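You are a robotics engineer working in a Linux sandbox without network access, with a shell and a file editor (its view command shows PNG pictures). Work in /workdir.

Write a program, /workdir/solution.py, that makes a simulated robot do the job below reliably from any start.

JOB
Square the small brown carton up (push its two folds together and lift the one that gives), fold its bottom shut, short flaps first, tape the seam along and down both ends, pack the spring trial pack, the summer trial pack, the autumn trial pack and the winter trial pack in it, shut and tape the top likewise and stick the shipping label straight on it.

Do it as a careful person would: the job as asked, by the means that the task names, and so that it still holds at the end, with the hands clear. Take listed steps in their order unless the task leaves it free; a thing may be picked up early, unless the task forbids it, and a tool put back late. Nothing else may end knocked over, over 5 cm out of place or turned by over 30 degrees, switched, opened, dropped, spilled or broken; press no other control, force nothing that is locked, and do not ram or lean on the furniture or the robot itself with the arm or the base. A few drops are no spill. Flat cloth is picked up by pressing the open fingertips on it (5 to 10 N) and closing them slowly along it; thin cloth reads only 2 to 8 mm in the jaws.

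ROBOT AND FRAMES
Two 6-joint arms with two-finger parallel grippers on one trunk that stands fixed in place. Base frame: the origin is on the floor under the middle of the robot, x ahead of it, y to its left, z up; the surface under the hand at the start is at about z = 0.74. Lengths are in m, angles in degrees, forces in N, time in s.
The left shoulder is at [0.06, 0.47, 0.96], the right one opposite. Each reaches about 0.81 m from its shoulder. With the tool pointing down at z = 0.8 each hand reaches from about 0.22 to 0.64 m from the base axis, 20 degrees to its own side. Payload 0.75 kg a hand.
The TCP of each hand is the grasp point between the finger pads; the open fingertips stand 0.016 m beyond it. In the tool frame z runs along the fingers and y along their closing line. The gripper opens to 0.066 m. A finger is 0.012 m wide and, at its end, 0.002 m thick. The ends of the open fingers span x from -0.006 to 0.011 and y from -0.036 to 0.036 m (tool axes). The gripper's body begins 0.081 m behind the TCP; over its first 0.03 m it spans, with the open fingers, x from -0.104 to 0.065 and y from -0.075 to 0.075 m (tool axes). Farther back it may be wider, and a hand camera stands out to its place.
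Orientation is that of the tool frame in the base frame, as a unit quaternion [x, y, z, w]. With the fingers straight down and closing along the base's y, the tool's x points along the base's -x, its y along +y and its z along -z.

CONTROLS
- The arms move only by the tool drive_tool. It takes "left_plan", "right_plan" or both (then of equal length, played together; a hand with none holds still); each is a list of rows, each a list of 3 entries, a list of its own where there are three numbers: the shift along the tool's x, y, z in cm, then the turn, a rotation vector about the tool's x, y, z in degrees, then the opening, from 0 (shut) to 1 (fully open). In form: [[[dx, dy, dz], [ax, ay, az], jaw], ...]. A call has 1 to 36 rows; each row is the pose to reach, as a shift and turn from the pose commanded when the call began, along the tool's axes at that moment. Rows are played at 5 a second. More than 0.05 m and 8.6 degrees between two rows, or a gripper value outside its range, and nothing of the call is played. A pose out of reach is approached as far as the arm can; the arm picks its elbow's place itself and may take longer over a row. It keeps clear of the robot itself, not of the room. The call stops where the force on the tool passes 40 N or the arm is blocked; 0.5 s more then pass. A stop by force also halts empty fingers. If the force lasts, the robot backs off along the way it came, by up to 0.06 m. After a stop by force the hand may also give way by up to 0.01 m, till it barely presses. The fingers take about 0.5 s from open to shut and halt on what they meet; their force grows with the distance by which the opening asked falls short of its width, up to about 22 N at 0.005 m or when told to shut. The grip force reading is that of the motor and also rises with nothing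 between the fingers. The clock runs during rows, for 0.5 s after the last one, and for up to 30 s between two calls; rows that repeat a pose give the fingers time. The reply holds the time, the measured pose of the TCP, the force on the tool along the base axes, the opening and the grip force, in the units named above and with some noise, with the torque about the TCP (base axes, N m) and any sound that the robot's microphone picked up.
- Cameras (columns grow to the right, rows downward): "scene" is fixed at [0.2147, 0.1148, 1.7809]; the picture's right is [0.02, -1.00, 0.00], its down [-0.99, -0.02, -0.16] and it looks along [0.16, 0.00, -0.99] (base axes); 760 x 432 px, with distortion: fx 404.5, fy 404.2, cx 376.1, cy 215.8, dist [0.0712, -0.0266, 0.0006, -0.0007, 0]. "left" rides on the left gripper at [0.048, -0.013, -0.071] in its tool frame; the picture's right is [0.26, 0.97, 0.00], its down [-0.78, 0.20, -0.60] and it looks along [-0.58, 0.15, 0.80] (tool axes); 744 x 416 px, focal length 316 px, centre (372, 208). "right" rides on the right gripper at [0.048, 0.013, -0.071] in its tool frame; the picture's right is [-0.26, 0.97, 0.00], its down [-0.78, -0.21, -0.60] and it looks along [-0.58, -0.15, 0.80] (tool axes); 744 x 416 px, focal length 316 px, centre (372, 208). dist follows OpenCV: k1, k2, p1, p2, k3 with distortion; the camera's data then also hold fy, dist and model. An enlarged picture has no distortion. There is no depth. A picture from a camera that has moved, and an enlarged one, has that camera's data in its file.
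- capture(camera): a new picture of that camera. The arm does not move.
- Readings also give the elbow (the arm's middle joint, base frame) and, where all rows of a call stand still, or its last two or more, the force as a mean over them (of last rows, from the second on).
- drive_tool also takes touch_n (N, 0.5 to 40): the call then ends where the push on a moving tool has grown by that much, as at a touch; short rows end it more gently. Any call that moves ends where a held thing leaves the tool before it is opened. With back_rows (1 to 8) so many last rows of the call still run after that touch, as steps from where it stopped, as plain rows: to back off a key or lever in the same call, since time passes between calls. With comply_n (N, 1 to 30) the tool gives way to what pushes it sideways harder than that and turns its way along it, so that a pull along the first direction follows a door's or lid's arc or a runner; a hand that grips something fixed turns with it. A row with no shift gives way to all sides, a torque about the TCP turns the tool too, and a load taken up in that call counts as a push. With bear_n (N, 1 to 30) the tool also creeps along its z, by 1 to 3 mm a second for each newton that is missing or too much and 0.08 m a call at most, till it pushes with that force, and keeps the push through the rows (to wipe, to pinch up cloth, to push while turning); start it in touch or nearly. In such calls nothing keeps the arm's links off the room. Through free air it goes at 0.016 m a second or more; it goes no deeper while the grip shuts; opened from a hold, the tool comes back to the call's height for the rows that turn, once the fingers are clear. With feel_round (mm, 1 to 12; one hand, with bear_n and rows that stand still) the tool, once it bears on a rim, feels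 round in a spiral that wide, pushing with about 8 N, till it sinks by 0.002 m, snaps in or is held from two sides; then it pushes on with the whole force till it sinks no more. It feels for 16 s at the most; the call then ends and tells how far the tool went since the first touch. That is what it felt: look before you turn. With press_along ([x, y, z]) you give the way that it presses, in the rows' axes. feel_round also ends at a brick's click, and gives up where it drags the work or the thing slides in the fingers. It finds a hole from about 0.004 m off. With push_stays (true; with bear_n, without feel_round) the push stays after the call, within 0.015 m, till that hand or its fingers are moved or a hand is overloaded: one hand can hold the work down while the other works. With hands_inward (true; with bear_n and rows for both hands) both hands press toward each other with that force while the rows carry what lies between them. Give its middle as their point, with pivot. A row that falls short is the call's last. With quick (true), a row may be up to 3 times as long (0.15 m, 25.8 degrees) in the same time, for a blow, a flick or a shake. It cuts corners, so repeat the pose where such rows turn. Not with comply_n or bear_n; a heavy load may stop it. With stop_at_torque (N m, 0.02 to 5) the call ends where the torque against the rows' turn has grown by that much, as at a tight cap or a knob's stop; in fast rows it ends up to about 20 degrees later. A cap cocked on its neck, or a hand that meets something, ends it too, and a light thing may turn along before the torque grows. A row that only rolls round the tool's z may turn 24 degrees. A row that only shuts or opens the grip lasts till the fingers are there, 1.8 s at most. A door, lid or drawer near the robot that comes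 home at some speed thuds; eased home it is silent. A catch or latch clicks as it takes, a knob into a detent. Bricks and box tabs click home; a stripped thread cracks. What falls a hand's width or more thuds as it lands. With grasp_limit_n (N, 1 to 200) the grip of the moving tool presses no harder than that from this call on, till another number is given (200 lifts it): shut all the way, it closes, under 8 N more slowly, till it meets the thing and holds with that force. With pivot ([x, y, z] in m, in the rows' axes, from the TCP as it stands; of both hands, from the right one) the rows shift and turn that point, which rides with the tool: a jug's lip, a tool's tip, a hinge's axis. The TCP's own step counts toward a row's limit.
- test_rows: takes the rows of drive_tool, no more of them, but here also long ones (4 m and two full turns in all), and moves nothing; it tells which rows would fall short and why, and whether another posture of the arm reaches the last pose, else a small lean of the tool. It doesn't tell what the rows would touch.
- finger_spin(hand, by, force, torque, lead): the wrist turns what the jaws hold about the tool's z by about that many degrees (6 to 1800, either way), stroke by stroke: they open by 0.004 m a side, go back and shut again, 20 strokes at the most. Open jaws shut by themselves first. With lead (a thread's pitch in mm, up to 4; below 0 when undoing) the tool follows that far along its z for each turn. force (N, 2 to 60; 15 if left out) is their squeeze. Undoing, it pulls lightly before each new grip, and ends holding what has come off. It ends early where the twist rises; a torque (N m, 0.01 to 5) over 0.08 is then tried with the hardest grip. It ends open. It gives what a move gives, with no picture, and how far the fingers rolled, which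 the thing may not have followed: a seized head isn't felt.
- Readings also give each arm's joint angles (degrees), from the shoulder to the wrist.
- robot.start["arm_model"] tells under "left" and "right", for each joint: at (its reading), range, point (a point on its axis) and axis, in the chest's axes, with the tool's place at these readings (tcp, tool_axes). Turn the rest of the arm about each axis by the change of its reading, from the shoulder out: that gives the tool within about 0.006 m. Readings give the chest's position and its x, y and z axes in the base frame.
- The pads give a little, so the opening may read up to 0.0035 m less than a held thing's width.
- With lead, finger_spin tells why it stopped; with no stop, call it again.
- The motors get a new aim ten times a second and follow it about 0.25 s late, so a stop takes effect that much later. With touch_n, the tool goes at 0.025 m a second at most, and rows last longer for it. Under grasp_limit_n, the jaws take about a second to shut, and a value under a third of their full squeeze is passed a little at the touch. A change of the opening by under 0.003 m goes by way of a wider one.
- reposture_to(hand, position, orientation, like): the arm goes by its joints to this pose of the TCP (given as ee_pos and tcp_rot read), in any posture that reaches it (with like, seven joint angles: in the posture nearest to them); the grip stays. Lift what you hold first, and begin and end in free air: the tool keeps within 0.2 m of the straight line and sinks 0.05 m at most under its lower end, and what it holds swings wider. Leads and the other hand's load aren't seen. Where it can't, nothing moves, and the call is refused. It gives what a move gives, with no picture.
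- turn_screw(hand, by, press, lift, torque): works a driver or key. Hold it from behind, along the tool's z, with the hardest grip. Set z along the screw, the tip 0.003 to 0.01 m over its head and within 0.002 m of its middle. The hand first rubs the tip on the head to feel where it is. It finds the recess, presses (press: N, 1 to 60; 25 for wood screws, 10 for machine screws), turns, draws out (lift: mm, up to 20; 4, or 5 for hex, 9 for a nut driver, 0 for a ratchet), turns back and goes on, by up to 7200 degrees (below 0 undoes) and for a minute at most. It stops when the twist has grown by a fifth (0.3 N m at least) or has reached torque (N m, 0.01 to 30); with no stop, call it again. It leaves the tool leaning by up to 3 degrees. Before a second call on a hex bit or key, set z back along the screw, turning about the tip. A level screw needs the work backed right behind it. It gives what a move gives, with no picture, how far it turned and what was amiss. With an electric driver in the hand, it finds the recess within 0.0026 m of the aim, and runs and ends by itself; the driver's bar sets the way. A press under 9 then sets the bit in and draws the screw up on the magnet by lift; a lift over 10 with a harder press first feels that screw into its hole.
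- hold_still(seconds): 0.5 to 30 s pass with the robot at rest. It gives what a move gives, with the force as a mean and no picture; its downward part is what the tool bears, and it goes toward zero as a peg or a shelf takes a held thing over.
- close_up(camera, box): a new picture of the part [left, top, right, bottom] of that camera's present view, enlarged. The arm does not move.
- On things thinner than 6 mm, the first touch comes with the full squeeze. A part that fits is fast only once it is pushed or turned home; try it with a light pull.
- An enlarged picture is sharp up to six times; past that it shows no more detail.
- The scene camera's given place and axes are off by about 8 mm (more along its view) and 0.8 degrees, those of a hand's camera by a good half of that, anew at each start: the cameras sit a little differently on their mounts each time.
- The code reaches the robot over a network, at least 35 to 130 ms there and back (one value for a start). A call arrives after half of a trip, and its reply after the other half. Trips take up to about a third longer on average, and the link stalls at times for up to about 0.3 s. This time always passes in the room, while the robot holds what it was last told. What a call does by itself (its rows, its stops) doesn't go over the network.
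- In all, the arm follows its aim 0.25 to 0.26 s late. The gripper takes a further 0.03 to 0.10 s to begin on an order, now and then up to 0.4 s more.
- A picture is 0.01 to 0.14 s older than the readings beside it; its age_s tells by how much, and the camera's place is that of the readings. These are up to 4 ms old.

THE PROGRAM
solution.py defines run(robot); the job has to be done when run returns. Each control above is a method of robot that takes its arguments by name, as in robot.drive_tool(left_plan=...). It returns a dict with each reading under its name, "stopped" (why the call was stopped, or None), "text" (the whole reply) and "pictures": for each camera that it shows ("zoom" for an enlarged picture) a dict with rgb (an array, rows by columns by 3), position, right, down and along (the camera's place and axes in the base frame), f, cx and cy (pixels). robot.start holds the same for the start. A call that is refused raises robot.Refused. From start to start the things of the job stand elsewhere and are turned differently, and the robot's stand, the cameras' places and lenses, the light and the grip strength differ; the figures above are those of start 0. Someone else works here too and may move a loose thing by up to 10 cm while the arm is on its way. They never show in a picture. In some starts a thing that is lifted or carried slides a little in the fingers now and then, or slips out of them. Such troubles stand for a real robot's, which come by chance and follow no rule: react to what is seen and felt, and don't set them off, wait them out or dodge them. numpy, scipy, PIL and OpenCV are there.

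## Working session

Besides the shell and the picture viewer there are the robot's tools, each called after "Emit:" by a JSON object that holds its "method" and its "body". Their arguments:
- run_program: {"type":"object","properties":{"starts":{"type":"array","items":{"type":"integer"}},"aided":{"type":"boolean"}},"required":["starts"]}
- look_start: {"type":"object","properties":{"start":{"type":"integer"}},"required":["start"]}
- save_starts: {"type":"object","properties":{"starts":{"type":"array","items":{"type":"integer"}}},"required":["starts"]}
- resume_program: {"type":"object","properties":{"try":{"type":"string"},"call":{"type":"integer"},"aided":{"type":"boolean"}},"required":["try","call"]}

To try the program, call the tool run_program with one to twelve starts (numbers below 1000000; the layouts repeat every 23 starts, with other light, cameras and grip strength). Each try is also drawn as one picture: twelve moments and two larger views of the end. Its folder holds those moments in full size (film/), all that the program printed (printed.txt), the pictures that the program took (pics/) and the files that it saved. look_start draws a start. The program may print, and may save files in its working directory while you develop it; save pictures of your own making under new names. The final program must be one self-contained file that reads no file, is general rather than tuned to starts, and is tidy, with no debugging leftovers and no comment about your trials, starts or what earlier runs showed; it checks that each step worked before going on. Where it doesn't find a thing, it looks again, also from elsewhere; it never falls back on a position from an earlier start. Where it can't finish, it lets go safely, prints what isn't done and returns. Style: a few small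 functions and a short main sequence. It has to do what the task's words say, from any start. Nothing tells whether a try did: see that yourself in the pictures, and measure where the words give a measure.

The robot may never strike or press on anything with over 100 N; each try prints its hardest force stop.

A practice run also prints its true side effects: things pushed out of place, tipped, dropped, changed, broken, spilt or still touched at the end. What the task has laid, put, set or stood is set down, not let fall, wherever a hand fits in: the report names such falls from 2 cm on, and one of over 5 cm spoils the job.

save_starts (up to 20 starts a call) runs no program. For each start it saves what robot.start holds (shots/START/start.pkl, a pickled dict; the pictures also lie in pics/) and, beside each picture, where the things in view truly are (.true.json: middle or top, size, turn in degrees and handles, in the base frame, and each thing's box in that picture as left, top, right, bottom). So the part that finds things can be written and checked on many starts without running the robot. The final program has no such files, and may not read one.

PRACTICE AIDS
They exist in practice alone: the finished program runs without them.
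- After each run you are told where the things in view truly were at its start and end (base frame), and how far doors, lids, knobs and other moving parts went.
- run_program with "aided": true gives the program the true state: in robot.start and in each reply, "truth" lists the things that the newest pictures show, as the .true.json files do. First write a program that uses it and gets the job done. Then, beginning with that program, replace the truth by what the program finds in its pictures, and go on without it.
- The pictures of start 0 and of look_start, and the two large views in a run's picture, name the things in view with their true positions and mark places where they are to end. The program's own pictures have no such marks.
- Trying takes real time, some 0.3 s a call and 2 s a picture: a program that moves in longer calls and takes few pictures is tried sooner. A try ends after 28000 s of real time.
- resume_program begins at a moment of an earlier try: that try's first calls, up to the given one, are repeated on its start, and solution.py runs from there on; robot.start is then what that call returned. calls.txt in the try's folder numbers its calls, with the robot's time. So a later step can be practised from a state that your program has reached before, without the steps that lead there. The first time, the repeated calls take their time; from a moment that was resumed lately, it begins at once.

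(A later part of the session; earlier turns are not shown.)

```bash
cd /workdir && sed -n 1,400p src/job.py
```

```text
# ------------------------------------------------------------ shared moves

PARK = {"left": (0.27, 0.43, 1.02), "right": (0.27, -0.43, 1.02)}
OPENING = (0.40, -0.05, -90, 0.13)     # x, y, heading and least distance from the table's edge: for the flat carton,
FOLDING = (0.34, 0.005, -86, 0.07)     # for work on its flaps
TAPING = (0.38, -0.113, -42, 0.11)     # and along its seam


def site(eye, x, y, yaw, room):
    return place(max(x, eye.edge + room), y, yaw)


def finger(p, toward, lean, roll=0.0):
    """Fingertips at p, pointing down and leaning toward a heading; at no roll the hand's camera is underneath."""
    return shift(p) @ turn(Z, toward) @ turn(Y, 180 - lean) @ turn(Z, roll) @ shift(0, 0, -TIP)


def inward(side):
    """Heading, in the carton's frame, from a hand's own end of the carton to its middle."""
    return 90 + 90 * mirror(side)


def both(rig, pose, *ways, **options):
    """Move both hands alike; pose(side, *way) gives a hand's pose and opening for each of the ways."""
    rig.move(**{s: [pose(s, *way) for way in ways] for s in SIDES}, **options)


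def feel(rig, side, way, force=6):
    """Move until something is touched; False if nothing is."""
    return not rig.go(side, shift(way) @ rig.aim[side], step=0.004, touch_n=force)


def settle(rig, side, T, tolerance=0.002):
    """Bring the measured pose to T by aiming off; returns that offset, which also holds for poses nearby."""
    for _ in range(4):
        error = T[:3, 3] - rig.pose(side)[:3, 3]
        twisted = rotvec(T @ inv(rig.pose(side)))
        if np.linalg.norm(error) < tolerance and np.linalg.norm(twisted) < 2.5:
            break
        A = twist([0, 0, 0, *(0.7 * twisted)]) @ rig.aim[side]
        A[:3, 3] = rig.aim[side][:3, 3] + 0.9 * error
        rig.go(side, A)
    return rig.aim[side] @ inv(T)


def park(rig, *sides):
    rig.fly(**{s: finger(PARK[s], 0, 10) for s in sides or SIDES}, jaw=1.0)


def let_go(rig):
    """Ease the fingers open, draw both hands back and park them."""
    rig.load = None
    back = {s: rig.pose(s) @ shift(0, 0, -0.05) for s in SIDES}
    for ways in ({s: (rig.pose(s), min(1.0, rig.width(s) / JAW + 0.25)) for s in SIDES}, back,
                 {s: lifted(T, max(0.0, 1.03 - T[2, 3])) for s, T in back.items()}):
        try:
            rig.move(**ways, step=0.012)
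        except Stopped:
            continue
    park(rig)


def persist(rig, eye, step, *arguments, tries=3):
    """Do a step; where it goes wrong, let go and start it afresh from what is then seen."""
    for left in reversed(range(tries)):
        try:
            return step(rig, eye, *arguments)
        except Failed as trouble:
            print("%s: %s" % (step.__name__.replace("_", " "), trouble))
            let_go(rig)
            if not left:
                raise


def approach(rig, find, T, above, jaw=1.0):
    """Bring both hands to above(side, T) and look again, following the thing if it has been moved."""
    for _ in range(4):
        rig.fly(**{s: above(s, T) for s in SIDES}, jaw=jaw)
        T, before = find(T), T
        if close(T, before, 0.015, 6):
            return T
    raise Failed("the carton does not stay where it was seen")


# ------------------------------------------------------------------- packs

def outline(P, size, n=5):
    """Points all over the footprint of a thing."""
    grid = np.linspace(-0.5, 0.5, n)
    return apply(P, [[a * size[0], b * size[1], 0] for a in grid for b in grid])


def gap(P, size, points):
    """Least distance from the points to a block that stands at P."""
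    p = apply(inv(P), points) - [0, 0, size[2] / 2]
    return np.linalg.norm(np.maximum(np.abs(p) - np.array(size) / 2, 0), axis=1).min()


def strain(T, others=()):
    """How hard a pose is for the left arm: zero in the middle of its range and well clear of other things."""
    q, body = posture("left", T), apply(T, BODY)
    room = min([body[:, 2].min() - TABLE] + [gap(P, size, body) for P, size in others])
    if margin(q) < 2 or room < 0.004:
        return np.inf
    return max(0, 45 - q[2]) + max(0, 25 - margin(q)) + max(0, 20 - q[4]) + 0.03 * abs(q[5]) + max(0, 30 - 1500 * room)


def easiest(P, grips, others=()):
    """Of grips (cost, pose in the pack's frame), the pose that suits the arm best, and what it costs in all."""
    best = None, np.inf
    for cost, grip in sorted(grips, key=lambda g: g[0]):
        if cost < best[1]:
            cost += max(strain(P @ grip, others), strain(lifted(P @ grip @ shift(0, 0, -0.075), 0.05)))
            best = (grip, cost) if cost < best[1] else best
    return best


def any_grips(size):
    return [(0.4 * abs(lean) + 1.5 * abs(tilt) + 300 * abs(off),
             turn(Z, way) @ shift(off, 0, size[2] - 0.004) @ turn(X, tilt) @ turn(Y, 180 - lean))
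            for way in (90, -90) for lean in range(-49, 50, 7) for tilt in (0, -6, 6, -11, 11, -16, 16) for off in (0, -0.022, 0.022)]


def packing_grips(size):
    """Upright and off the pack's middle, so that the gripper's body fits between the carton's short flaps."""
    return [(0, turn(Z, way) @ shift(0.022, 0, size[2]) @ turn(Y, 180)) for way in (90, -90)]


def obstacles(eye, name):
    return [eye.pack(n) for n in PACKS if n != name and not eye.packed(n)] + [(lifted(eye.label(), -FEEDER[2]) @ shift(0.014, 0, 0), FEEDER)]


def take_pack(rig, eye, name, grips, others):
    """Lift a pack with the left hand; returns its size and the grip."""
    def over(P, back):
        return P @ grip @ shift(0, 0, -back)

    P, size = eye.pack(name)
    for _ in range(4):
        grip = easiest(P, grips(size), others)[0]
        if grip is None:
            raise Failed("the %s pack is out of reach" % name)
        rig.fly(lifted(over(P, 0.075), 0.05), jaw=1.0)
        rig.go("left", over(P, 0.075))
        P, before = eye.pack_by_hand(name, P, size), P
        if close(P, before, 0.025, 15):
            break
        rig.go("left", lifted(rig.aim["left"], 0.05))
    settle(rig, "left", over(P, 0.04))
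    if feel(rig, "left", 0.04 * over(P, 0)[:3, 2], 14):
        raise Failed("a finger has come down on the %s pack" % name)
    rig.go("left", 0.0)
    if abs(rig.width("left") - size[0]) > 0.008:
        raise Failed("the %s pack is not between the fingers" % name)
    rig.load = "left", "the %s pack" % name
    rig.go("left", lifted(over(P, 0), 0.03), lifted(over(P, 0.06), 0.07), step=0.015)
    return size, grip


def free_spot(eye, others, size, grip):
    """A place on the left of the table with room for the fingers, from where the pack can be packed."""
    points = np.vstack([outline(P, s) for P, s in others])

    def room(P):
        x, y, _ = outline(P, size, 2).T
        return min(gap(P, size + [0.035, 0, 0], points), x.min() - eye.edge, 0.485 - y.max(), y.min() - 0.185)

    def worth(P):
        return 2000 * min(room(P), 0.025) - strain(P @ grip, others) - easiest(P, packing_grips(size), others)[1]

    spots = [place(x, y, yaw) for x in np.arange(0.27, 0.6, 0.02) for y in np.arange(0.22, 0.46, 0.02) for yaw in range(-180, 180, 30)]
    return max(sorted(spots, key=room)[-300:], key=worth)


def set_aside(rig, eye, name):
    """Move a pack that lies where the carton needs room, or that cannot be packed from where it lies."""
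    (P, size), others = eye.pack(name), obstacles(eye, name)
    if outline(P, size, 2)[:, 1].min() > 0.18 and easiest(P, packing_grips(size), others)[1] < 45:
        return
    size, grip = take_pack(rig, eye, name, any_grips, others)
    grip = tool(grip[:3, 3], grip[:3, 2] * [0, 1, 1], y=X * np.sign(grip[0, 1]))
    T = free_spot(eye, others, size, grip) @ grip
    rig.fly(lifted(T, 0.12))
    rig.go("left", lifted(T, 0.02), step=0.02)
    settle(rig, "left", lifted(T, 0.02), 0.004)
    feel(rig, "left", -0.03 * Z)
    rig.load = None
    rig.go("left", 1.0)
    rig.go("left", lifted(rig.aim["left"], 0.1), step=0.025)
    park(rig, "left")


def spread_flap(rig, eye):
    """Bend the far long flap outward, while the other hand holds the near one, so that the gripper fits in."""
    def at(side, B, out, z, jaw=0.4):
        return B @ finger([0, -mirror(side) * (HINGE[1] + out), z], inward(side), 25 if side == "right" else 38, 180), jaw

    if eye.box(UPRIGHT, OPEN)[1]["far"] < -12:
        return
    B = approach(rig, lambda B: eye.box(B, OPEN)[0], eye.box(UPRIGHT, OPEN)[0], lambda s, B: at(s, B, 0, 0.14)[0])
    for far, near, step in (([(0, 0.09, 1), (0, 0.048, 1)], [(0, 0.09, 1), (0, 0.028, 1)], 0.015),
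                            ([(0.012, 0.047), (0.042, 0.038), (0.066, 0.022), (0.066, 0.022)], [(0.012, 0.028), (0.038, 0.028), (0.045, 0.028)], 0.008),
                            ([(0.042, 0.038), (0.022, 0.046), (0.022, 0.12, 0.8)], [(0.02, 0.028), (0, 0.03), (0, 0.12, 0.8)], 0.012)):
        rig.move([at("left", B, *w) for w in far], [at("right", B, *w) for w in near], step=step)
    park(rig)
    if eye.box(B, OPEN)[1]["far"] > -12:
        raise Failed("the long flap has not stayed open")


def pack(rig, eye, name, piles):
    """Set a pack on the lower of the two piles (their heights) at the carton's ends."""
    end = min(piles, key=piles.get)
    if eye.packed(name):
        piles[end] += PACK[2]
        return
    B = eye.box(UPRIGHT, OPEN)[0]
    size, _ = take_pack(rig, eye, name, packing_grips, obstacles(eye, name))
    low = 0.004 - HEIGHT + piles[end] + size[2]

    def at(u, z):
        v, lean = np.interp(z, [-0.047, 0.013], [0.002, 0.014]), np.interp(z, [0.06, 0.14], [0, 14])
        return B @ shift(0, v, z) @ turn([0.5, -1, 0], lean) @ turn(Z, 90 + 90 * end) @ shift(0.022 - u, 0, 0) @ turn(Y, 180)

    rig.go("left", lifted(rig.aim["left"], 0.09), step=0.025)
    rig.fly(at(0.035, 0.15))
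    off = settle(rig, "left", at(0.035, 0.135), 0.003)
    rig.go("left", off @ at(0.035, low + 0.09), off @ at(0.035, low + 0.055), step=0.018)
    rig.go("left", off @ at(0.058, low + 0.048), off @ at(0.058, low + 0.02), off @ at(0.058, low), None, step=0.01)
    rig.load = None
    rig.go("left", 1.0)
    rig.go("left", off @ at(0.056, low + 0.03), off @ at(0.04, low + 0.06), off @ at(0.04, 0.14), step=0.02)
    park(rig, "left")
    if not eye.packed(name):
        raise Failed("the %s pack is not in the carton" % name)
    piles[end] += size[2]


# --------------------------------------------------- squaring the carton up

def drag_flat(rig, eye):
    """Press on the flat carton with both hands and slide it to where it is opened."""
    goal = site(eye, *OPENING)
    for _ in range(5):
        C = eye.flat()
        if close(C, goal, 0.025, 7):
            return C
        by = np.clip(wrap(heading(goal[:3, 0]) - heading(C[:3, 0])), -52, 52)

        def at(side, C, t, z):
            a, b = apply(C, [0.075, 0, 0.012]), apply(goal, [0.075, 0, 0.012])
            toward = 90 * mirror(side) + by * (t - 0.5)
            return finger(a + t * (b - a) + [-0.1 * cosd(toward), -0.1 * sind(toward), z], 50 * mirror(side), 25)

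        C = approach(rig, eye.flat, C, lambda s, C: at(s, C, 0, 0.1), 0.0)
        both(rig, at, (C, 0, 0.018))
        depth = {}
        for s in SIDES:
            if not feel(rig, s, -0.045 * Z):
                raise Failed("the flat carton is not under the fingers")
            depth[s] = rig.aim[s][2, 3] - at(s, C, 0, 0)[2, 3] - 0.013
        both(rig, lambda s, t: at(s, C, t, depth[s]), *[(t,) for t in np.linspace(0, 1, 7)], (1,), step=0.012)
        both(rig, at, (C, 1, 0.1))
        park(rig)
    raise Failed("the flat carton has not followed the hands")


def block(C, push, z, lean=42):
    """The shut left hand at the left fold; it aims a little toward the robot, as a push deflects it the other way."""
    return C @ finger([push - LENGTH / 2, -0.7 * max(push, 0), z], 0, lean, -90), 0.0


def fingertip(rig, side):
    """Where the outer fingertip of a hand at a fold is read to be."""
    return apply(rig.pose(side), [0, -mirror(side) * rig.width(side) / 2, TIP])


def table_level(rig, side):
    """Touch the table; returns the height above it that is then read for the fingertip."""
    for _ in range(3):
        if feel(rig, side, -0.035 * Z) and fingertip(rig, side)[2] < TABLE + 0.008:
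            return fingertip(rig, side)[2] - TABLE
    raise Failed("the table is not under the fingers")


def hover(rig, side, pose, z):
    """Bring the fingertip to pose(z) within a millimetre of height; returns the height to aim at for that."""
    aim = z - 0.003
    rig.go(side, pose(z + 0.01), pose(aim), step=0.008)
    for _ in range(5):
        error = TABLE + z - fingertip(rig, side)[2]
        if abs(error) < 0.0008:
            break
        aim += np.clip(error, -0.004, 0.004)
        rig.go(side, pose(aim))
    return aim


def push_folds(rig, eye):
    """Push the two folds together and lift the right one, which gives; the carton then stays a little open."""
    def lift(C, angle, push, z, lean=8):
        fold = np.array([LENGTH / 2 + WIDTH * cosd(angle), 0, WIDTH * sind(angle)])
        return C @ finger(fold - push * unit(fold + LENGTH / 2 * X) + [0, -0.3 * max(push, 0), z], 180, lean, 90), 0.0

    def beside(side, C, z):
        return block(C, -0.022, z) if side == "left" else lift(C, 0, -0.022, z)

    def squeeze(*ways):
        """Both hands share the way by which the folds come together; returns how far apart they then are."""
        moved = [(C @ shift(WIDTH / 2 * (1 - cosd(min(way[0], 42))), 0, 0), *way) for way in ways]
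        rig.move([block(D, push, left) for D, _, push, _ in moved],
                 [lift(D, angle, press, right - 0.0002 * angle, np.interp(angle, [28, 50], [8, 25])) for D, angle, _, press in moved],
                 step=0.007, angle=4)
        return np.linalg.norm(fingertip(rig, "left") - fingertip(rig, "right"))

    C = approach(rig, eye.flat, drag_flat(rig, eye), lambda s, C: beside(s, C, 0.1)[0], 0.0)
    both(rig, beside, (C, 0.018))
    level = {s: table_level(rig, s) for s in SIDES}; log(level)
    right = hover(rig, "right", lambda z: lift(C, 0, -0.015, z), level["right"] + 0.004)
    for height, press in ((0.001, 0.032), (0.0025, 0.035), (0, 0.036)):       # the fold gives only if pushed at its middle
        left = hover(rig, "left", lambda z: block(C, -0.012, z), level["left"] + height)
        flat = squeeze((0, 0.005, 0.009), (0, 0.012, press), (0, 0.02, press)); log("h", fingertip(rig, "left")[2] - TABLE - level["left"]); eye.note(0)
        if (rig.force("right") - rig.force("left")) @ C[:3, 0] < 18:
            raise Failed("a finger has slipped over its fold")
        now = squeeze((10, 0.02, press), (20, 0.02, press), (28, 0.019, press)); log("span", flat - now); eye.note(28)
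        if now < flat - 0.003:
            break
        squeeze((14, 0.014, 0.02), (0, 0.008, 0.012), (0, -0.012, -0.015))
    else:
        raise Failed("the fold has not given")
    for way in ((36, 0.018, 0.03), (46, 0.016, 0.028), (56, 0.013, 0.025), (66, 0.011, 0.021), (76, 0.009, 0.018)):
        squeeze(way); eye.note(way[0])
    squeeze((58, 0.004, 0.006), (42, 0, 0))
    C = C @ shift(0.019, 0, 0)
    rig.move([block(C, -0.01, 0.005), block(C, -0.03, 0.02), block(C, -0.05, 0.11, 25)],
             [lift(C, 28, -0.008, -0.008, 25), lift(C, 22, -0.035, 0, 20), lift(C, 22, -0.035, 0.08)], step=0.015)
    park(rig)


def overbend(rig, eye, C, start):
    """Raise the right fold between the open fingers and, bearing down on it, swing the carton well past square."""
    def astride(C, angle, push, drop):
        steep = max(angle, 60)
        u = LENGTH / 2 + WIDTH * cosd(angle) - min(drop, 0.027) * cosd(steep) / sind(steep)
        p = [u - push, -0.6 * max(push, 0), max(0.025, WIDTH * sind(angle) - drop)]
        return C @ finger(p, 180, 30, 90) @ shift(0, JAW / 2, 0), 1.0

    def beside(side, C, z):
        return block(C, -0.022, z) if side == "left" else astride(C, start, -0.035, 0.038 - z)

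    C = approach(rig, lambda C: eye.tube(C)[0], C, lambda s, C: beside(s, C, 0.1)[0])
    both(rig, beside, (C, 0.018))
    stop = block(C, 0.008, table_level(rig, "left"))
    rig.move(stop, [astride(C, angle, 0.014, 0.015) for angle in (start, 35, 48, 60, 70) if angle >= start], step=0.008); eye.note(70)
    for angle in (82, 88, 94, 100):
        rig.go("right", astride(C, angle, 0.012, 0.017), step=0.008); eye.note(angle); log((fingertip(rig, "right") - fingertip(rig, "left")) @ C[:3, 0])
        if (fingertip(rig, "right") - fingertip(rig, "left")) @ C[:3, 0] < LENGTH + 0.018:
            break
    else:
        raise Failed("the walls do not come upright")
    rig.go("right", astride(C, angle, 0.008, 0.048), step=0.008); eye.note(90)
    rig.go("left", block(C, -0.04, 0.015), block(C, -0.12, 0.11, 30), step=0.015); eye.note(91)
    rig.go("right", *[astride(C, angle, 0.005, drop) for angle, drop in ((102, 0.048), (114, 0.045), (127, 0.04), (137, 0.036))], step=0.008); eye.note(140)
    rig.go("right", *[astride(C, *way) for way in ((120, 0, 0.027), (100, -0.005, 0.02), (80, -0.015, 0.01), (80, -0.03, -0.05))], step=0.012)
    park(rig)


def square_up(rig, eye):
    if eye.tube()[1] < 9:
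        push_folds(rig, eye)
    C, angle = eye.tube()
    if 9 <= angle < 65:
        overbend(rig, eye, C, angle)
    if eye.tube(C)[1] < 65:
        raise Failed("the carton has sprung back")


def stand_on_end(rig, eye):
    """Take the squared carton by its two near short flaps and stand it up with these flaps on top."""
    def middle(C=None):
        C, angle = eye.tube(C)
        return C @ shift(0.085 * cosd(angle), 0, 0.076)

    def grip(side, M, back=0.0, jaw=0.0):
        lean = np.interp(eye.edge, [0.27, 0.32], [62, 76])
        return M @ finger([mirror(side) * 0.11, -0.092, 0.012], 90 + 12 * mirror(side), lean) @ shift(0, 0, -back), jaw

    M = approach(rig, lambda M: middle(lifted(M, -0.076)), middle(), lambda s, M: grip(s, lifted(M, 0.1), 0.07)[0])
    both(rig, grip, (lifted(M, 0.01), 0.045, 1.0))
    both(rig, grip, (lifted(M, 0.005), 0, 1.0), step=0.012)
    rig.move(0.0, 0.0)
    foot = FLAP + HEIGHT / 2
    goal = shift(0, -0.018, foot) @ site(eye, *FOLDING) @ turn(Z, -3)
    swing = [lifted(T, TABLE + 0.03 + foot * sind(a) + WIDTH / 2 * cosd(a) - T[2, 3]) @ turn(X, -a)
             for T, a in zip(between(M, goal, 1, 1, 6), range(15, 91, 15))]
    both(rig, grip, (lifted(M, 0.04),), *[(T,) for T in swing], step=0.015, angle=5)
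    both(rig, grip, (lifted(goal, 0.003) @ turn(X, -90),), step=0.008)
    rig.move(1.0, 1.0)
    both(rig, grip, (lifted(goal, 0.04) @ turn(X, -90), 0.035, 1.0), step=0.015)
```

```bash
cd /workdir && sed -n 400,730p src/job.py
```

```text
    both(rig, grip, (lifted(goal, 0.04) @ turn(X, -90), 0.035, 1.0), step=0.015)
    park(rig)


# -------------------------------------------------------- moving the carton

def bring(rig, eye, B, state, goal, reach=0.02, angle=7):
    """Pinch the carton by its end walls and shift it until it stands at the goal; returns where it stands."""
    full = B[2, 3] < UPSIDE_DOWN[2, 3] - 0.01 and state != OPEN
    squeeze, up = (0.02, 0.006) if full else (0.013, 0.015)

    def pinch(side, B, inset, up=0.0):
        lean, swing, roll = (42, np.interp(eye.edge, [0.26, 0.32], [15, 26]), 180) if side == "right" else (30, 0, 0)
        wall = [mirror(side) * (HINGE[0] + BOARD / 2 - inset), 0, 0]
        return B @ shift(0, 0, up - HEIGHT / 2) @ turn(X, swing) @ finger(wall, inward(side), lean, roll)

    B = eye.box(B, state)[0]
    goal = aim = lifted(site(eye, *goal), B[2, 3] - TABLE)
    for _ in range(3):
        if close(B, goal, reach, angle):
            return B
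        B = approach(rig, lambda B: eye.box(B, state)[0], B, lambda s, B: pinch(s, B, -0.04, 0.11))
        both(rig, pinch, (B, -0.025))
        both(rig, pinch, (B, squeeze), step=0.008)
        both(rig, pinch, *[(T, squeeze, up) for T in [B] + between(B, aim, 1, 10)], (aim, squeeze), step=0.012, angle=5)
        both(rig, pinch, (aim, 0), (aim, -0.028), step=0.008)
        both(rig, pinch, (aim, -0.028, 0.1))
        park(rig)
        B = eye.box(aim, state)[0]
        aim = shift(np.clip(goal[:3, 3] - B[:3, 3], -0.02, 0.02) / 2) @ goal
    if not close(B, goal, 2 * reach, 2 * angle):
        raise Failed("the carton has not followed the hands")
    return B


def turn_over(rig, eye):
    """Pinch the end walls between the shut fingertips, lift the carton and roll it onto its taped bottom."""
    def pinch(side, M, angle, inset=0.018):
        wall = [mirror(side) * (HINGE[0] + BOARD / 2 - inset), 0, 0]
        return M @ turn(X, -angle) @ finger(wall, inward(side), 90 - 38 * cosd(angle), 90 * mirror(side))

    B = bring(rig, eye, UPSIDE_DOWN, SHUT, FOLDING)
    B = approach(rig, lambda B: eye.box(B, SHUT)[0], B, lambda s, B: pinch(s, lifted(B, 0.044), 0, -0.045), 0.0)
    start, end = B @ shift(0, -0.003, -0.061), shift(-0.005, 0.035, 0.07) @ site(eye, *FOLDING)
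    high = lifted(end, 0.105)
    both(rig, pinch, (start, 0, -0.025))
    both(rig, pinch, (start, 0), step=0.008)
    both(rig, pinch, (lifted(start, 0.025), 0), (high, 0), step=0.02)
    both(rig, pinch, *[(high, a) for a in np.linspace(0, 180, 27)[1:]], angle=8.5)
    both(rig, pinch, (lifted(end, 0.03), 180), step=0.02)
    both(rig, pinch, (end, 180), (end, 180, 0), (end, 180, -0.025), step=0.008)
    both(rig, pinch, (lifted(end, 0.17), 180, -0.05))
    park(rig)


# ------------------------------------------------------------------- flaps

def edge_grip(side, B, angle, u=0.085, jaw=0.0):
    """A hand on its own end of a long flap that is folded by the angle: the left takes the far flap."""
    m = mirror(side)
    return B @ shift(0, -m * HINGE[1], 0) @ turn(X, -m * angle) @ finger([m * u, 0, 0.05], inward(side), 78, 180), jaw


def fold_short_flaps(rig, eye, B, give):
    """Push both short flaps down; the right hand, astride the near long flap, then rolls that over them."""
    def left(B, u, z, jaw=1.0):
        return B @ finger([-u, 0.03 - jaw * JAW / 2, z], 0, 55, 180), jaw

    def right(B, u, z, jaw=1.0, angle=0):
        return B @ shift(0, -HINGE[1], z) @ turn(X, -angle) @ finger([u, 0, 0.0003 * angle], 180, 48, 180), jaw

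    def push(side, B, a, up=0.0, out=0.0):
        u, z = HINGE[0] + out - 0.04 * sind(a) + 0.004 * cosd(a), 0.04 * cosd(a) + 0.004 * sind(a) - 0.005
        return (left if side == "left" else right)(B, u, z + up)

    B = approach(rig, lambda B: eye.box(B, OPEN)[0], B, lambda s, B: push(s, B, 0, 0.09, 0.035)[0])
    both(rig, push, (B, 0, 0.01, 0.025))
    both(rig, push, (B, 0, 0.008), (B, 25, 0.005), (B, 50), (B, 75, -0.002), (B, 90, -0.01), step=0.008); eye.note("short")
    rig.move([left(B, 0.07, -0.011, j) for j in (0.8, 0.6, 0.4, 0.2, 0, 0)] + [left(B, 0.066, -0.018 - give, 0)],
             [right(B, 0.073, -0.007 - give, j) for j in (0.85, 0.7, 0.55, 0.4, 0.25, 0.16)] + [right(B, 0.074, -0.012 - give, 0.16)], step=0.008)
    rig.go("right", right(B, 0.074, -0.015 - give, 0.16, 32), right(B, 0.074, -0.01 - give, 0.16, 50), 0.05, step=0.008, angle=5); eye.note("tucked")
    rig.go("left", left(B, 0.085, 0.015, 0), left(B, 0.14, 0.04, 0), step=0.015)
    return B, [right(B, 0.074, -0.012 - give, 0.12, 34), right(B, 0.074, -0.005, 0.16, 18), right(B, 0.08, 0.012, 0.4, 18)]


def fold_long_flaps(rig, eye, B, far, unroll):
    """Roll both long flaps down by their ends, so that their creases give."""
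    def grips(side, *angles):
        return [edge_grip(side, B, a) for a in angles]

    rig.go("left", edge_grip("left", B, far, 0.145, 0.8), step=0.015)
    rig.go("left", edge_grip("left", B, far, jaw=0.8), 0.0, step=0.012)
    if not 0.001 < rig.width("left") < 0.012:
        raise Failed("the far long flap is not between the fingers")
    rig.go("left", *grips("left", *np.linspace(far, 42, 5)[1:]), step=0.008, angle=6)
    rig.move(grips("left", 50, 55), unroll + [edge_grip("right", B, 18, 0.088, 0.55), 0.0], step=0.012); eye.note("out")
    rig.move(grips("left", 55, 55, 55, 65, 75, 88), grips("right", 20, 35, 50, 62, 74, 88), step=0.008, angle=6); eye.note("near")
    both(rig, edge_grip, (B, 65), (B, 42), (B, 40, 0.085, 0.35), (B, 40, 0.145, 0.35), step=0.012)
    rig.move(**{s: (lifted(edge_grip(s, B, 20, 0.15)[0], 0.05), 1.0) for s in SIDES})
    park(rig)


def fold_flaps(rig, eye, B):
    """Fold the flaps that are on top, the short ones first; the long ones spring back halfway and hold them."""
    B = bring(rig, eye, B, OPEN, FOLDING, 0.05, 14)
    far = eye.box(B, OPEN)[1]["far"]
    B, unroll = fold_short_flaps(rig, eye, B, 0.006 if B[2, 3] > UPRIGHT[2, 3] + 0.01 else 0.0)
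    fold_long_flaps(rig, eye, B, far, unroll)
    flaps = eye.box(B, FOLDED)[1]
    if min(flaps["left"], flaps["right"]) < 75 or min(flaps["near"], flaps["far"]) < 28:
        raise Failed("the flaps have not stayed folded")


# -------------------------------------------------------------------- tape

def gun_grip(G):
    """The pose and posture that take the gun's handle, turned a little where that keeps the wrist off its limits."""
    options = []
    for by in range(-20, 21, 4):
        T = turn(Z, by, apply(G, HANDLE)) @ G @ holding(42)
        for near in ([0, 0, 90, 50, -30, 130], [0, 0, 90, 130, 30, 50]):
            q = [np.array(near, float)]
            for h in (0, 0.04, 0.08, 0.12):
                q.append(joints("right", lifted(T, h), q[-1]) if q[-1] is not None else None)
            if q[-1] is not None and q[1][3] > 0 and q[1][5] > -10:
                options.append((min(20, *[min(margin(p), abs(p[4])) for p in q[1:]]) - 0.4 * abs(by), T, q[3]))
    if not options:
        raise Failed("the tape gun is out of reach")
    return max(options, key=lambda o: o[0])[1:]


def holding(droop):
    """The tool's pose in the gun's frame."""
    return tool(HANDLE, [sind(droop), 0, -cosd(droop)], x=X)


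class Gun:
    """The tape gun in the right hand, steered by its roller in the carton's frame."""

    def __init__(self, rig, eye, B):
        self.rig, self.B, self.off = rig, B, np.zeros(3)
        self.roller = apply(inv(holding(45)), ROLLER)
        G = eye.gun()
        for _ in range(4):
            T, q = gun_grip(G)
            rig.repose("right", lifted(T, 0.08), q)
            G, before = eye.gun_by_hand(G), G
            if close(G, before, 0.025, 10):
                break
        self.rest = turn(Z, heading(G[:3, 0]) - heading(before[:3, 0]), G[:3, 3]) @ shift(G[:3, 3] - before[:3, 3]) @ T
        settle(rig, "right", lifted(self.rest, 0.05))
        rig.go("right", lifted(rig.aim["right"], -0.05), step=0.012)
        rig.go("right", 0.0)
        if not 0.017 < rig.width("right") < 0.027:
            raise Failed("the tape gun's handle is not between the fingers")
        rig.load = "right", "the tape gun"
        rig.go("right", lifted(self.rest, 0.06), step=0.01)
        rig.go("right", lifted(self.rest, 0.2), step=0.02)
        self.posture = rig.angles("right")

    def put_back(self):
        rig, high = self.rig, lifted(self.rest, 0.2)
        rig.glide(right=(high, joints("right", high, self.posture)), rate=6)
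        rig.go("right", lifted(self.rest, 0.04), step=0.02)
        rig.load = None
        rig.go("right", lifted(self.rest, -0.003), None, step=0.006)
        rig.go("right", 1.0)
        rig.go("right", lifted(self.rest, 0.12), step=0.015)
        T = finger(PARK["right"], 0, 10)
        rig.repose("right", T, posture("right", T))

    def pose(self, p, pitch):
        """The tool's pose that has the roller at p and the gun pitched forward by so many degrees."""
        T = self.B @ turn(Y, pitch) @ tool([0, 0, 0], -Y, x=-Z) @ holding(45)
        return shift(apply(self.B, p) - apply(T, self.roller)) @ T

    def now(self):
        return apply(inv(self.B) @ self.rig.pose("right"), self.roller)

    def learn(self, axis, value):
        """The roller is known to be at this value along one of the carton's axes."""
        self.roller = self.roller + self.rig.pose("right")[:3, :3].T @ self.B[:3, axis] * (value - self.now()[axis])

    def to(self, u, z, pitch, press=(0, 0), tries=2, step=0.006):
        """Roll to a place on the seam's plane, aiming beyond it by press and correcting the sag in the other directions."""
        free = np.array([press[0] == 0, 1, press[1] == 0])
        for k in range(tries + 1):
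            self.rig.go("right", self.pose(self.off + [u + press[0], 0, z + press[1]], pitch), step=step, angle=5)
            error = ([u, 0, z] - self.now()) * free
            if np.abs(error).max() > 0.04:
                raise Failed("the tape gun is caught")
            if np.abs(error).max() < 0.004 or k == tries:
                break
            self.off = np.clip(self.off + 0.8 * error, -0.025, 0.025)


def hold_shut(rig, eye, B):
    """Press one long flap flat with each hand, then hold both with the left fingers astride the seam."""
    def press(side, B, v, z, jaw=0.0):
        m = mirror(side)
        return B @ (finger([0.03, -v, z], 165, 28, 180) if m > 0 else finger([-0.065, v, z], 0, 36)), jaw

    B = approach(rig, lambda B: eye.box(B, FOLDED)[0], B, lambda s, B: press(s, B, 0.05, 0.11)[0], 0.0)
    both(rig, press, (B, 0.05, 0.06))
    both(rig, press, (B, 0.048, 0.03), (B, 0.04, 0.008), (B, 0.036, -0.018), step=0.007); eye.note("pressed")
    rig.go("left", press("left", B, 0.036, 0.02), *[press("left", B, 0.036 * (1 - j), 0.02, j) for j in (0.25, 0.5, 0.75, 1)],
           press("left", B, 0, -0.021, 1.0), step=0.008)
    rig.go("right", press("right", B, 0.036, 0.01), press("right", B, 0.04, 0.09), step=0.015)
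    park(rig, "right")
    B, flaps = eye.box(B, SHUT)
    if min(flaps["near"], flaps["far"]) < 80:
        raise Failed("the long flaps are not pressed flat")
    return B


def lay_tape(rig, eye, gun):
    """Roll the tape up the right end wall, along the seam and down the left end wall."""
    B, wall, top = gun.B, HINGE[0] + BOARD / 2 + 0.0115, 0.0135
    gun.to(wall + 0.035, -0.058, 20, step=0.02); eye.note("beside", gun)
    gun.learn(1, eye.roll(B))
    gun.to(wall + 0.035, -0.058, 20)
    for u in np.arange(wall - 0.01, wall - 0.075, -0.007):
        gun.to(u + 0.036, -0.058, 20, (-0.036, 0), 0)
        if gun.now()[0] - u - gun.off[0] > 0.021:
            break
    else:
        raise Failed("the roller has not met the end wall")
    gun.learn(0, wall - 0.012); eye.note("wall", gun)
    press = (-0.036 - gun.off[0], 0)
    gun.to(wall, -0.025, 20, press, 1)
    for z in np.arange(-0.012, 0.05, 0.007):
        gun.to(wall, z, 20, press, 0); eye.note("climb", gun)
        if gun.now()[0] < wall - 0.023:
            break
    gun.learn(2, top + 0.005)
    gun.to(0.085, top, 10, (0, -0.022), 0); eye.note("top", gun)
    gun.to(0.01, top, -8, (0, -0.022), 1)
    gun.learn(2, top - 0.002); eye.note("half", gun)
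    rig.go("left", lifted(rig.aim["left"], 0.07), step=0.008)
    aside = B @ finger([-0.03, 0.052, 0.015], -65, 50)
    rig.go("left", (lifted(aside, 0.025), 0.0))
    settle(rig, "left", aside)
    rig.go("left", lifted(rig.aim["left"], -0.042), step=0.006)
    gun.to(-0.105, top, -15, (0, -0.022), 1); eye.note("end", gun)
    gun.to(-0.108, 0.022, -25, tries=0)
    gun.to(-0.14, 0.012, -60)
    gun.to(-0.135, -0.008, -60, tries=1)
    gun.to(-wall, -0.008, -60, (0.035, 0), 0); eye.note("far wall", gun)
    gun.to(-wall, -0.058, -60, (0.035, 0), 1); eye.note("down", gun)
    gun.to(-0.15, -0.055, -60, tries=0)
    gun.to(-0.16, 0.07, -45, tries=0, step=0.015)


def tape_seam(rig, eye, B):
    B = hold_shut(rig, eye, bring(rig, eye, B, FOLDED, TAPING, 0.018, 5))
    gun = Gun(rig, eye, B)
    try:
        T = gun.pose([0.17, 0, 0.05], 10)
        rig.glide(right=(T, joints("right", T, EASY)), rate=6)
        lay_tape(rig, eye, gun)
    finally:
        rig.go("left", lifted(rig.pose("left"), 0.08), step=0.012)
        park(rig, "left")
        if rig.load:
            u = gun.now()[0]
            gun.to(u + 0.02 * np.sign(u), 0.1, -20, tries=0, step=0.02)
            gun.to(0.17, 0.1, 0, tries=0, step=0.03)
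            gun.put_back()
    if not eye.taped(B):
        raise Failed("the tape does not cover the seam and both ends")


# ------------------------------------------------------------------- label

def take_label(rig, eye):
    """Pinch the end of the label that stands out of the feeder and draw the label off."""
    def pinch(L, x, z=0.0):
        return L @ finger([x - LABEL[0] / 2, 0, z], 0, 70, -90)

    L = eye.label()
    for _ in range(4):
        rig.fly(pinch(L, -0.05, 0.08), jaw=0.6)
        L, before = eye.label(L), L
        if close(L, before, 0.015, 6):
            break
    rig.go("left", pinch(L, -0.025))
    off = settle(rig, "left", pinch(L, -0.025))
    rig.go("left", off @ pinch(L, 0.018), 0.0, step=0.01); eye.note("pinched")
    rig.go("left", off @ pinch(L, -0.045, 0.015), off @ pinch(L, -0.1, 0.06), off @ pinch(L, -0.11, 0.16), step=0.01)


def stick_label(rig, eye):
    """Lay the label along the top, hold it down with the right hand while the left lets go, and rub it on."""
    B = eye.box(UPRIGHT, SHUT)[0]
    L = B @ shift(0, 0.028, BOARD / 2)

    def hold(x, z):
        return L @ finger([0.018 - LABEL[0] / 2 + x, 0, z], 0, 70, -90)

    def rub(x, y, z, jaw=0.6):
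        return L @ finger([x, y, z], 180, 25, 180), jaw

    take_label(rig, eye)
    rig.fly(hold(0.02, 0.1))
    off = settle(rig, "left", hold(0.02, 0.085)); eye.note("hover")
    rig.go("left", off @ hold(0.02, 0.06), off @ hold(0.006, 0.03), off @ hold(0, 0.008), step=0.006); eye.note("laid")
    rig.fly(right=rub(0.035, 0, 0.08)[0], jaw=0.6)
    rig.go("right", rub(0.035, 0, 0.02))
    rig.go("right", rub(0.035, 0, -0.012), rub(0.015, 0, -0.012), step=0.006); eye.note("held")
    rig.go("left", 0.2, off @ hold(-0.04, 0.006), step=0.005); eye.note("out")
    rig.go("left", off @ hold(-0.06, 0.1))
    park(rig, "left"); eye.note("alone")
    rig.go("right", rub(-0.055, 0, -0.012), rub(-0.055, 0, 0.025), step=0.008); eye.note("rubbed")
    rig.go("right", rub(0, 0, 0.08))
    park(rig, "right"); eye.note("end")


# --------------------------------------------------------------------- job

def steps():
    piles = {1: 0.0, -1: 0.0}
    return ([("making room", set_aside, name) for name in PACKS]
            + [("squaring the carton up", square_up), ("standing it on end", stand_on_end),
               ("folding the bottom", fold_flaps, UPSIDE_DOWN), ("taping the bottom", tape_seam, UPSIDE_DOWN),
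               ("turning it over", turn_over), ("opening the top", spread_flap)]
            + [("packing the %s pack" % name, pack, name, piles) for name in PACKS]
            + [("folding the top", fold_flaps, UPRIGHT), ("taping the top", tape_seam, UPRIGHT), ("sticking the label on", stick_label)])
```

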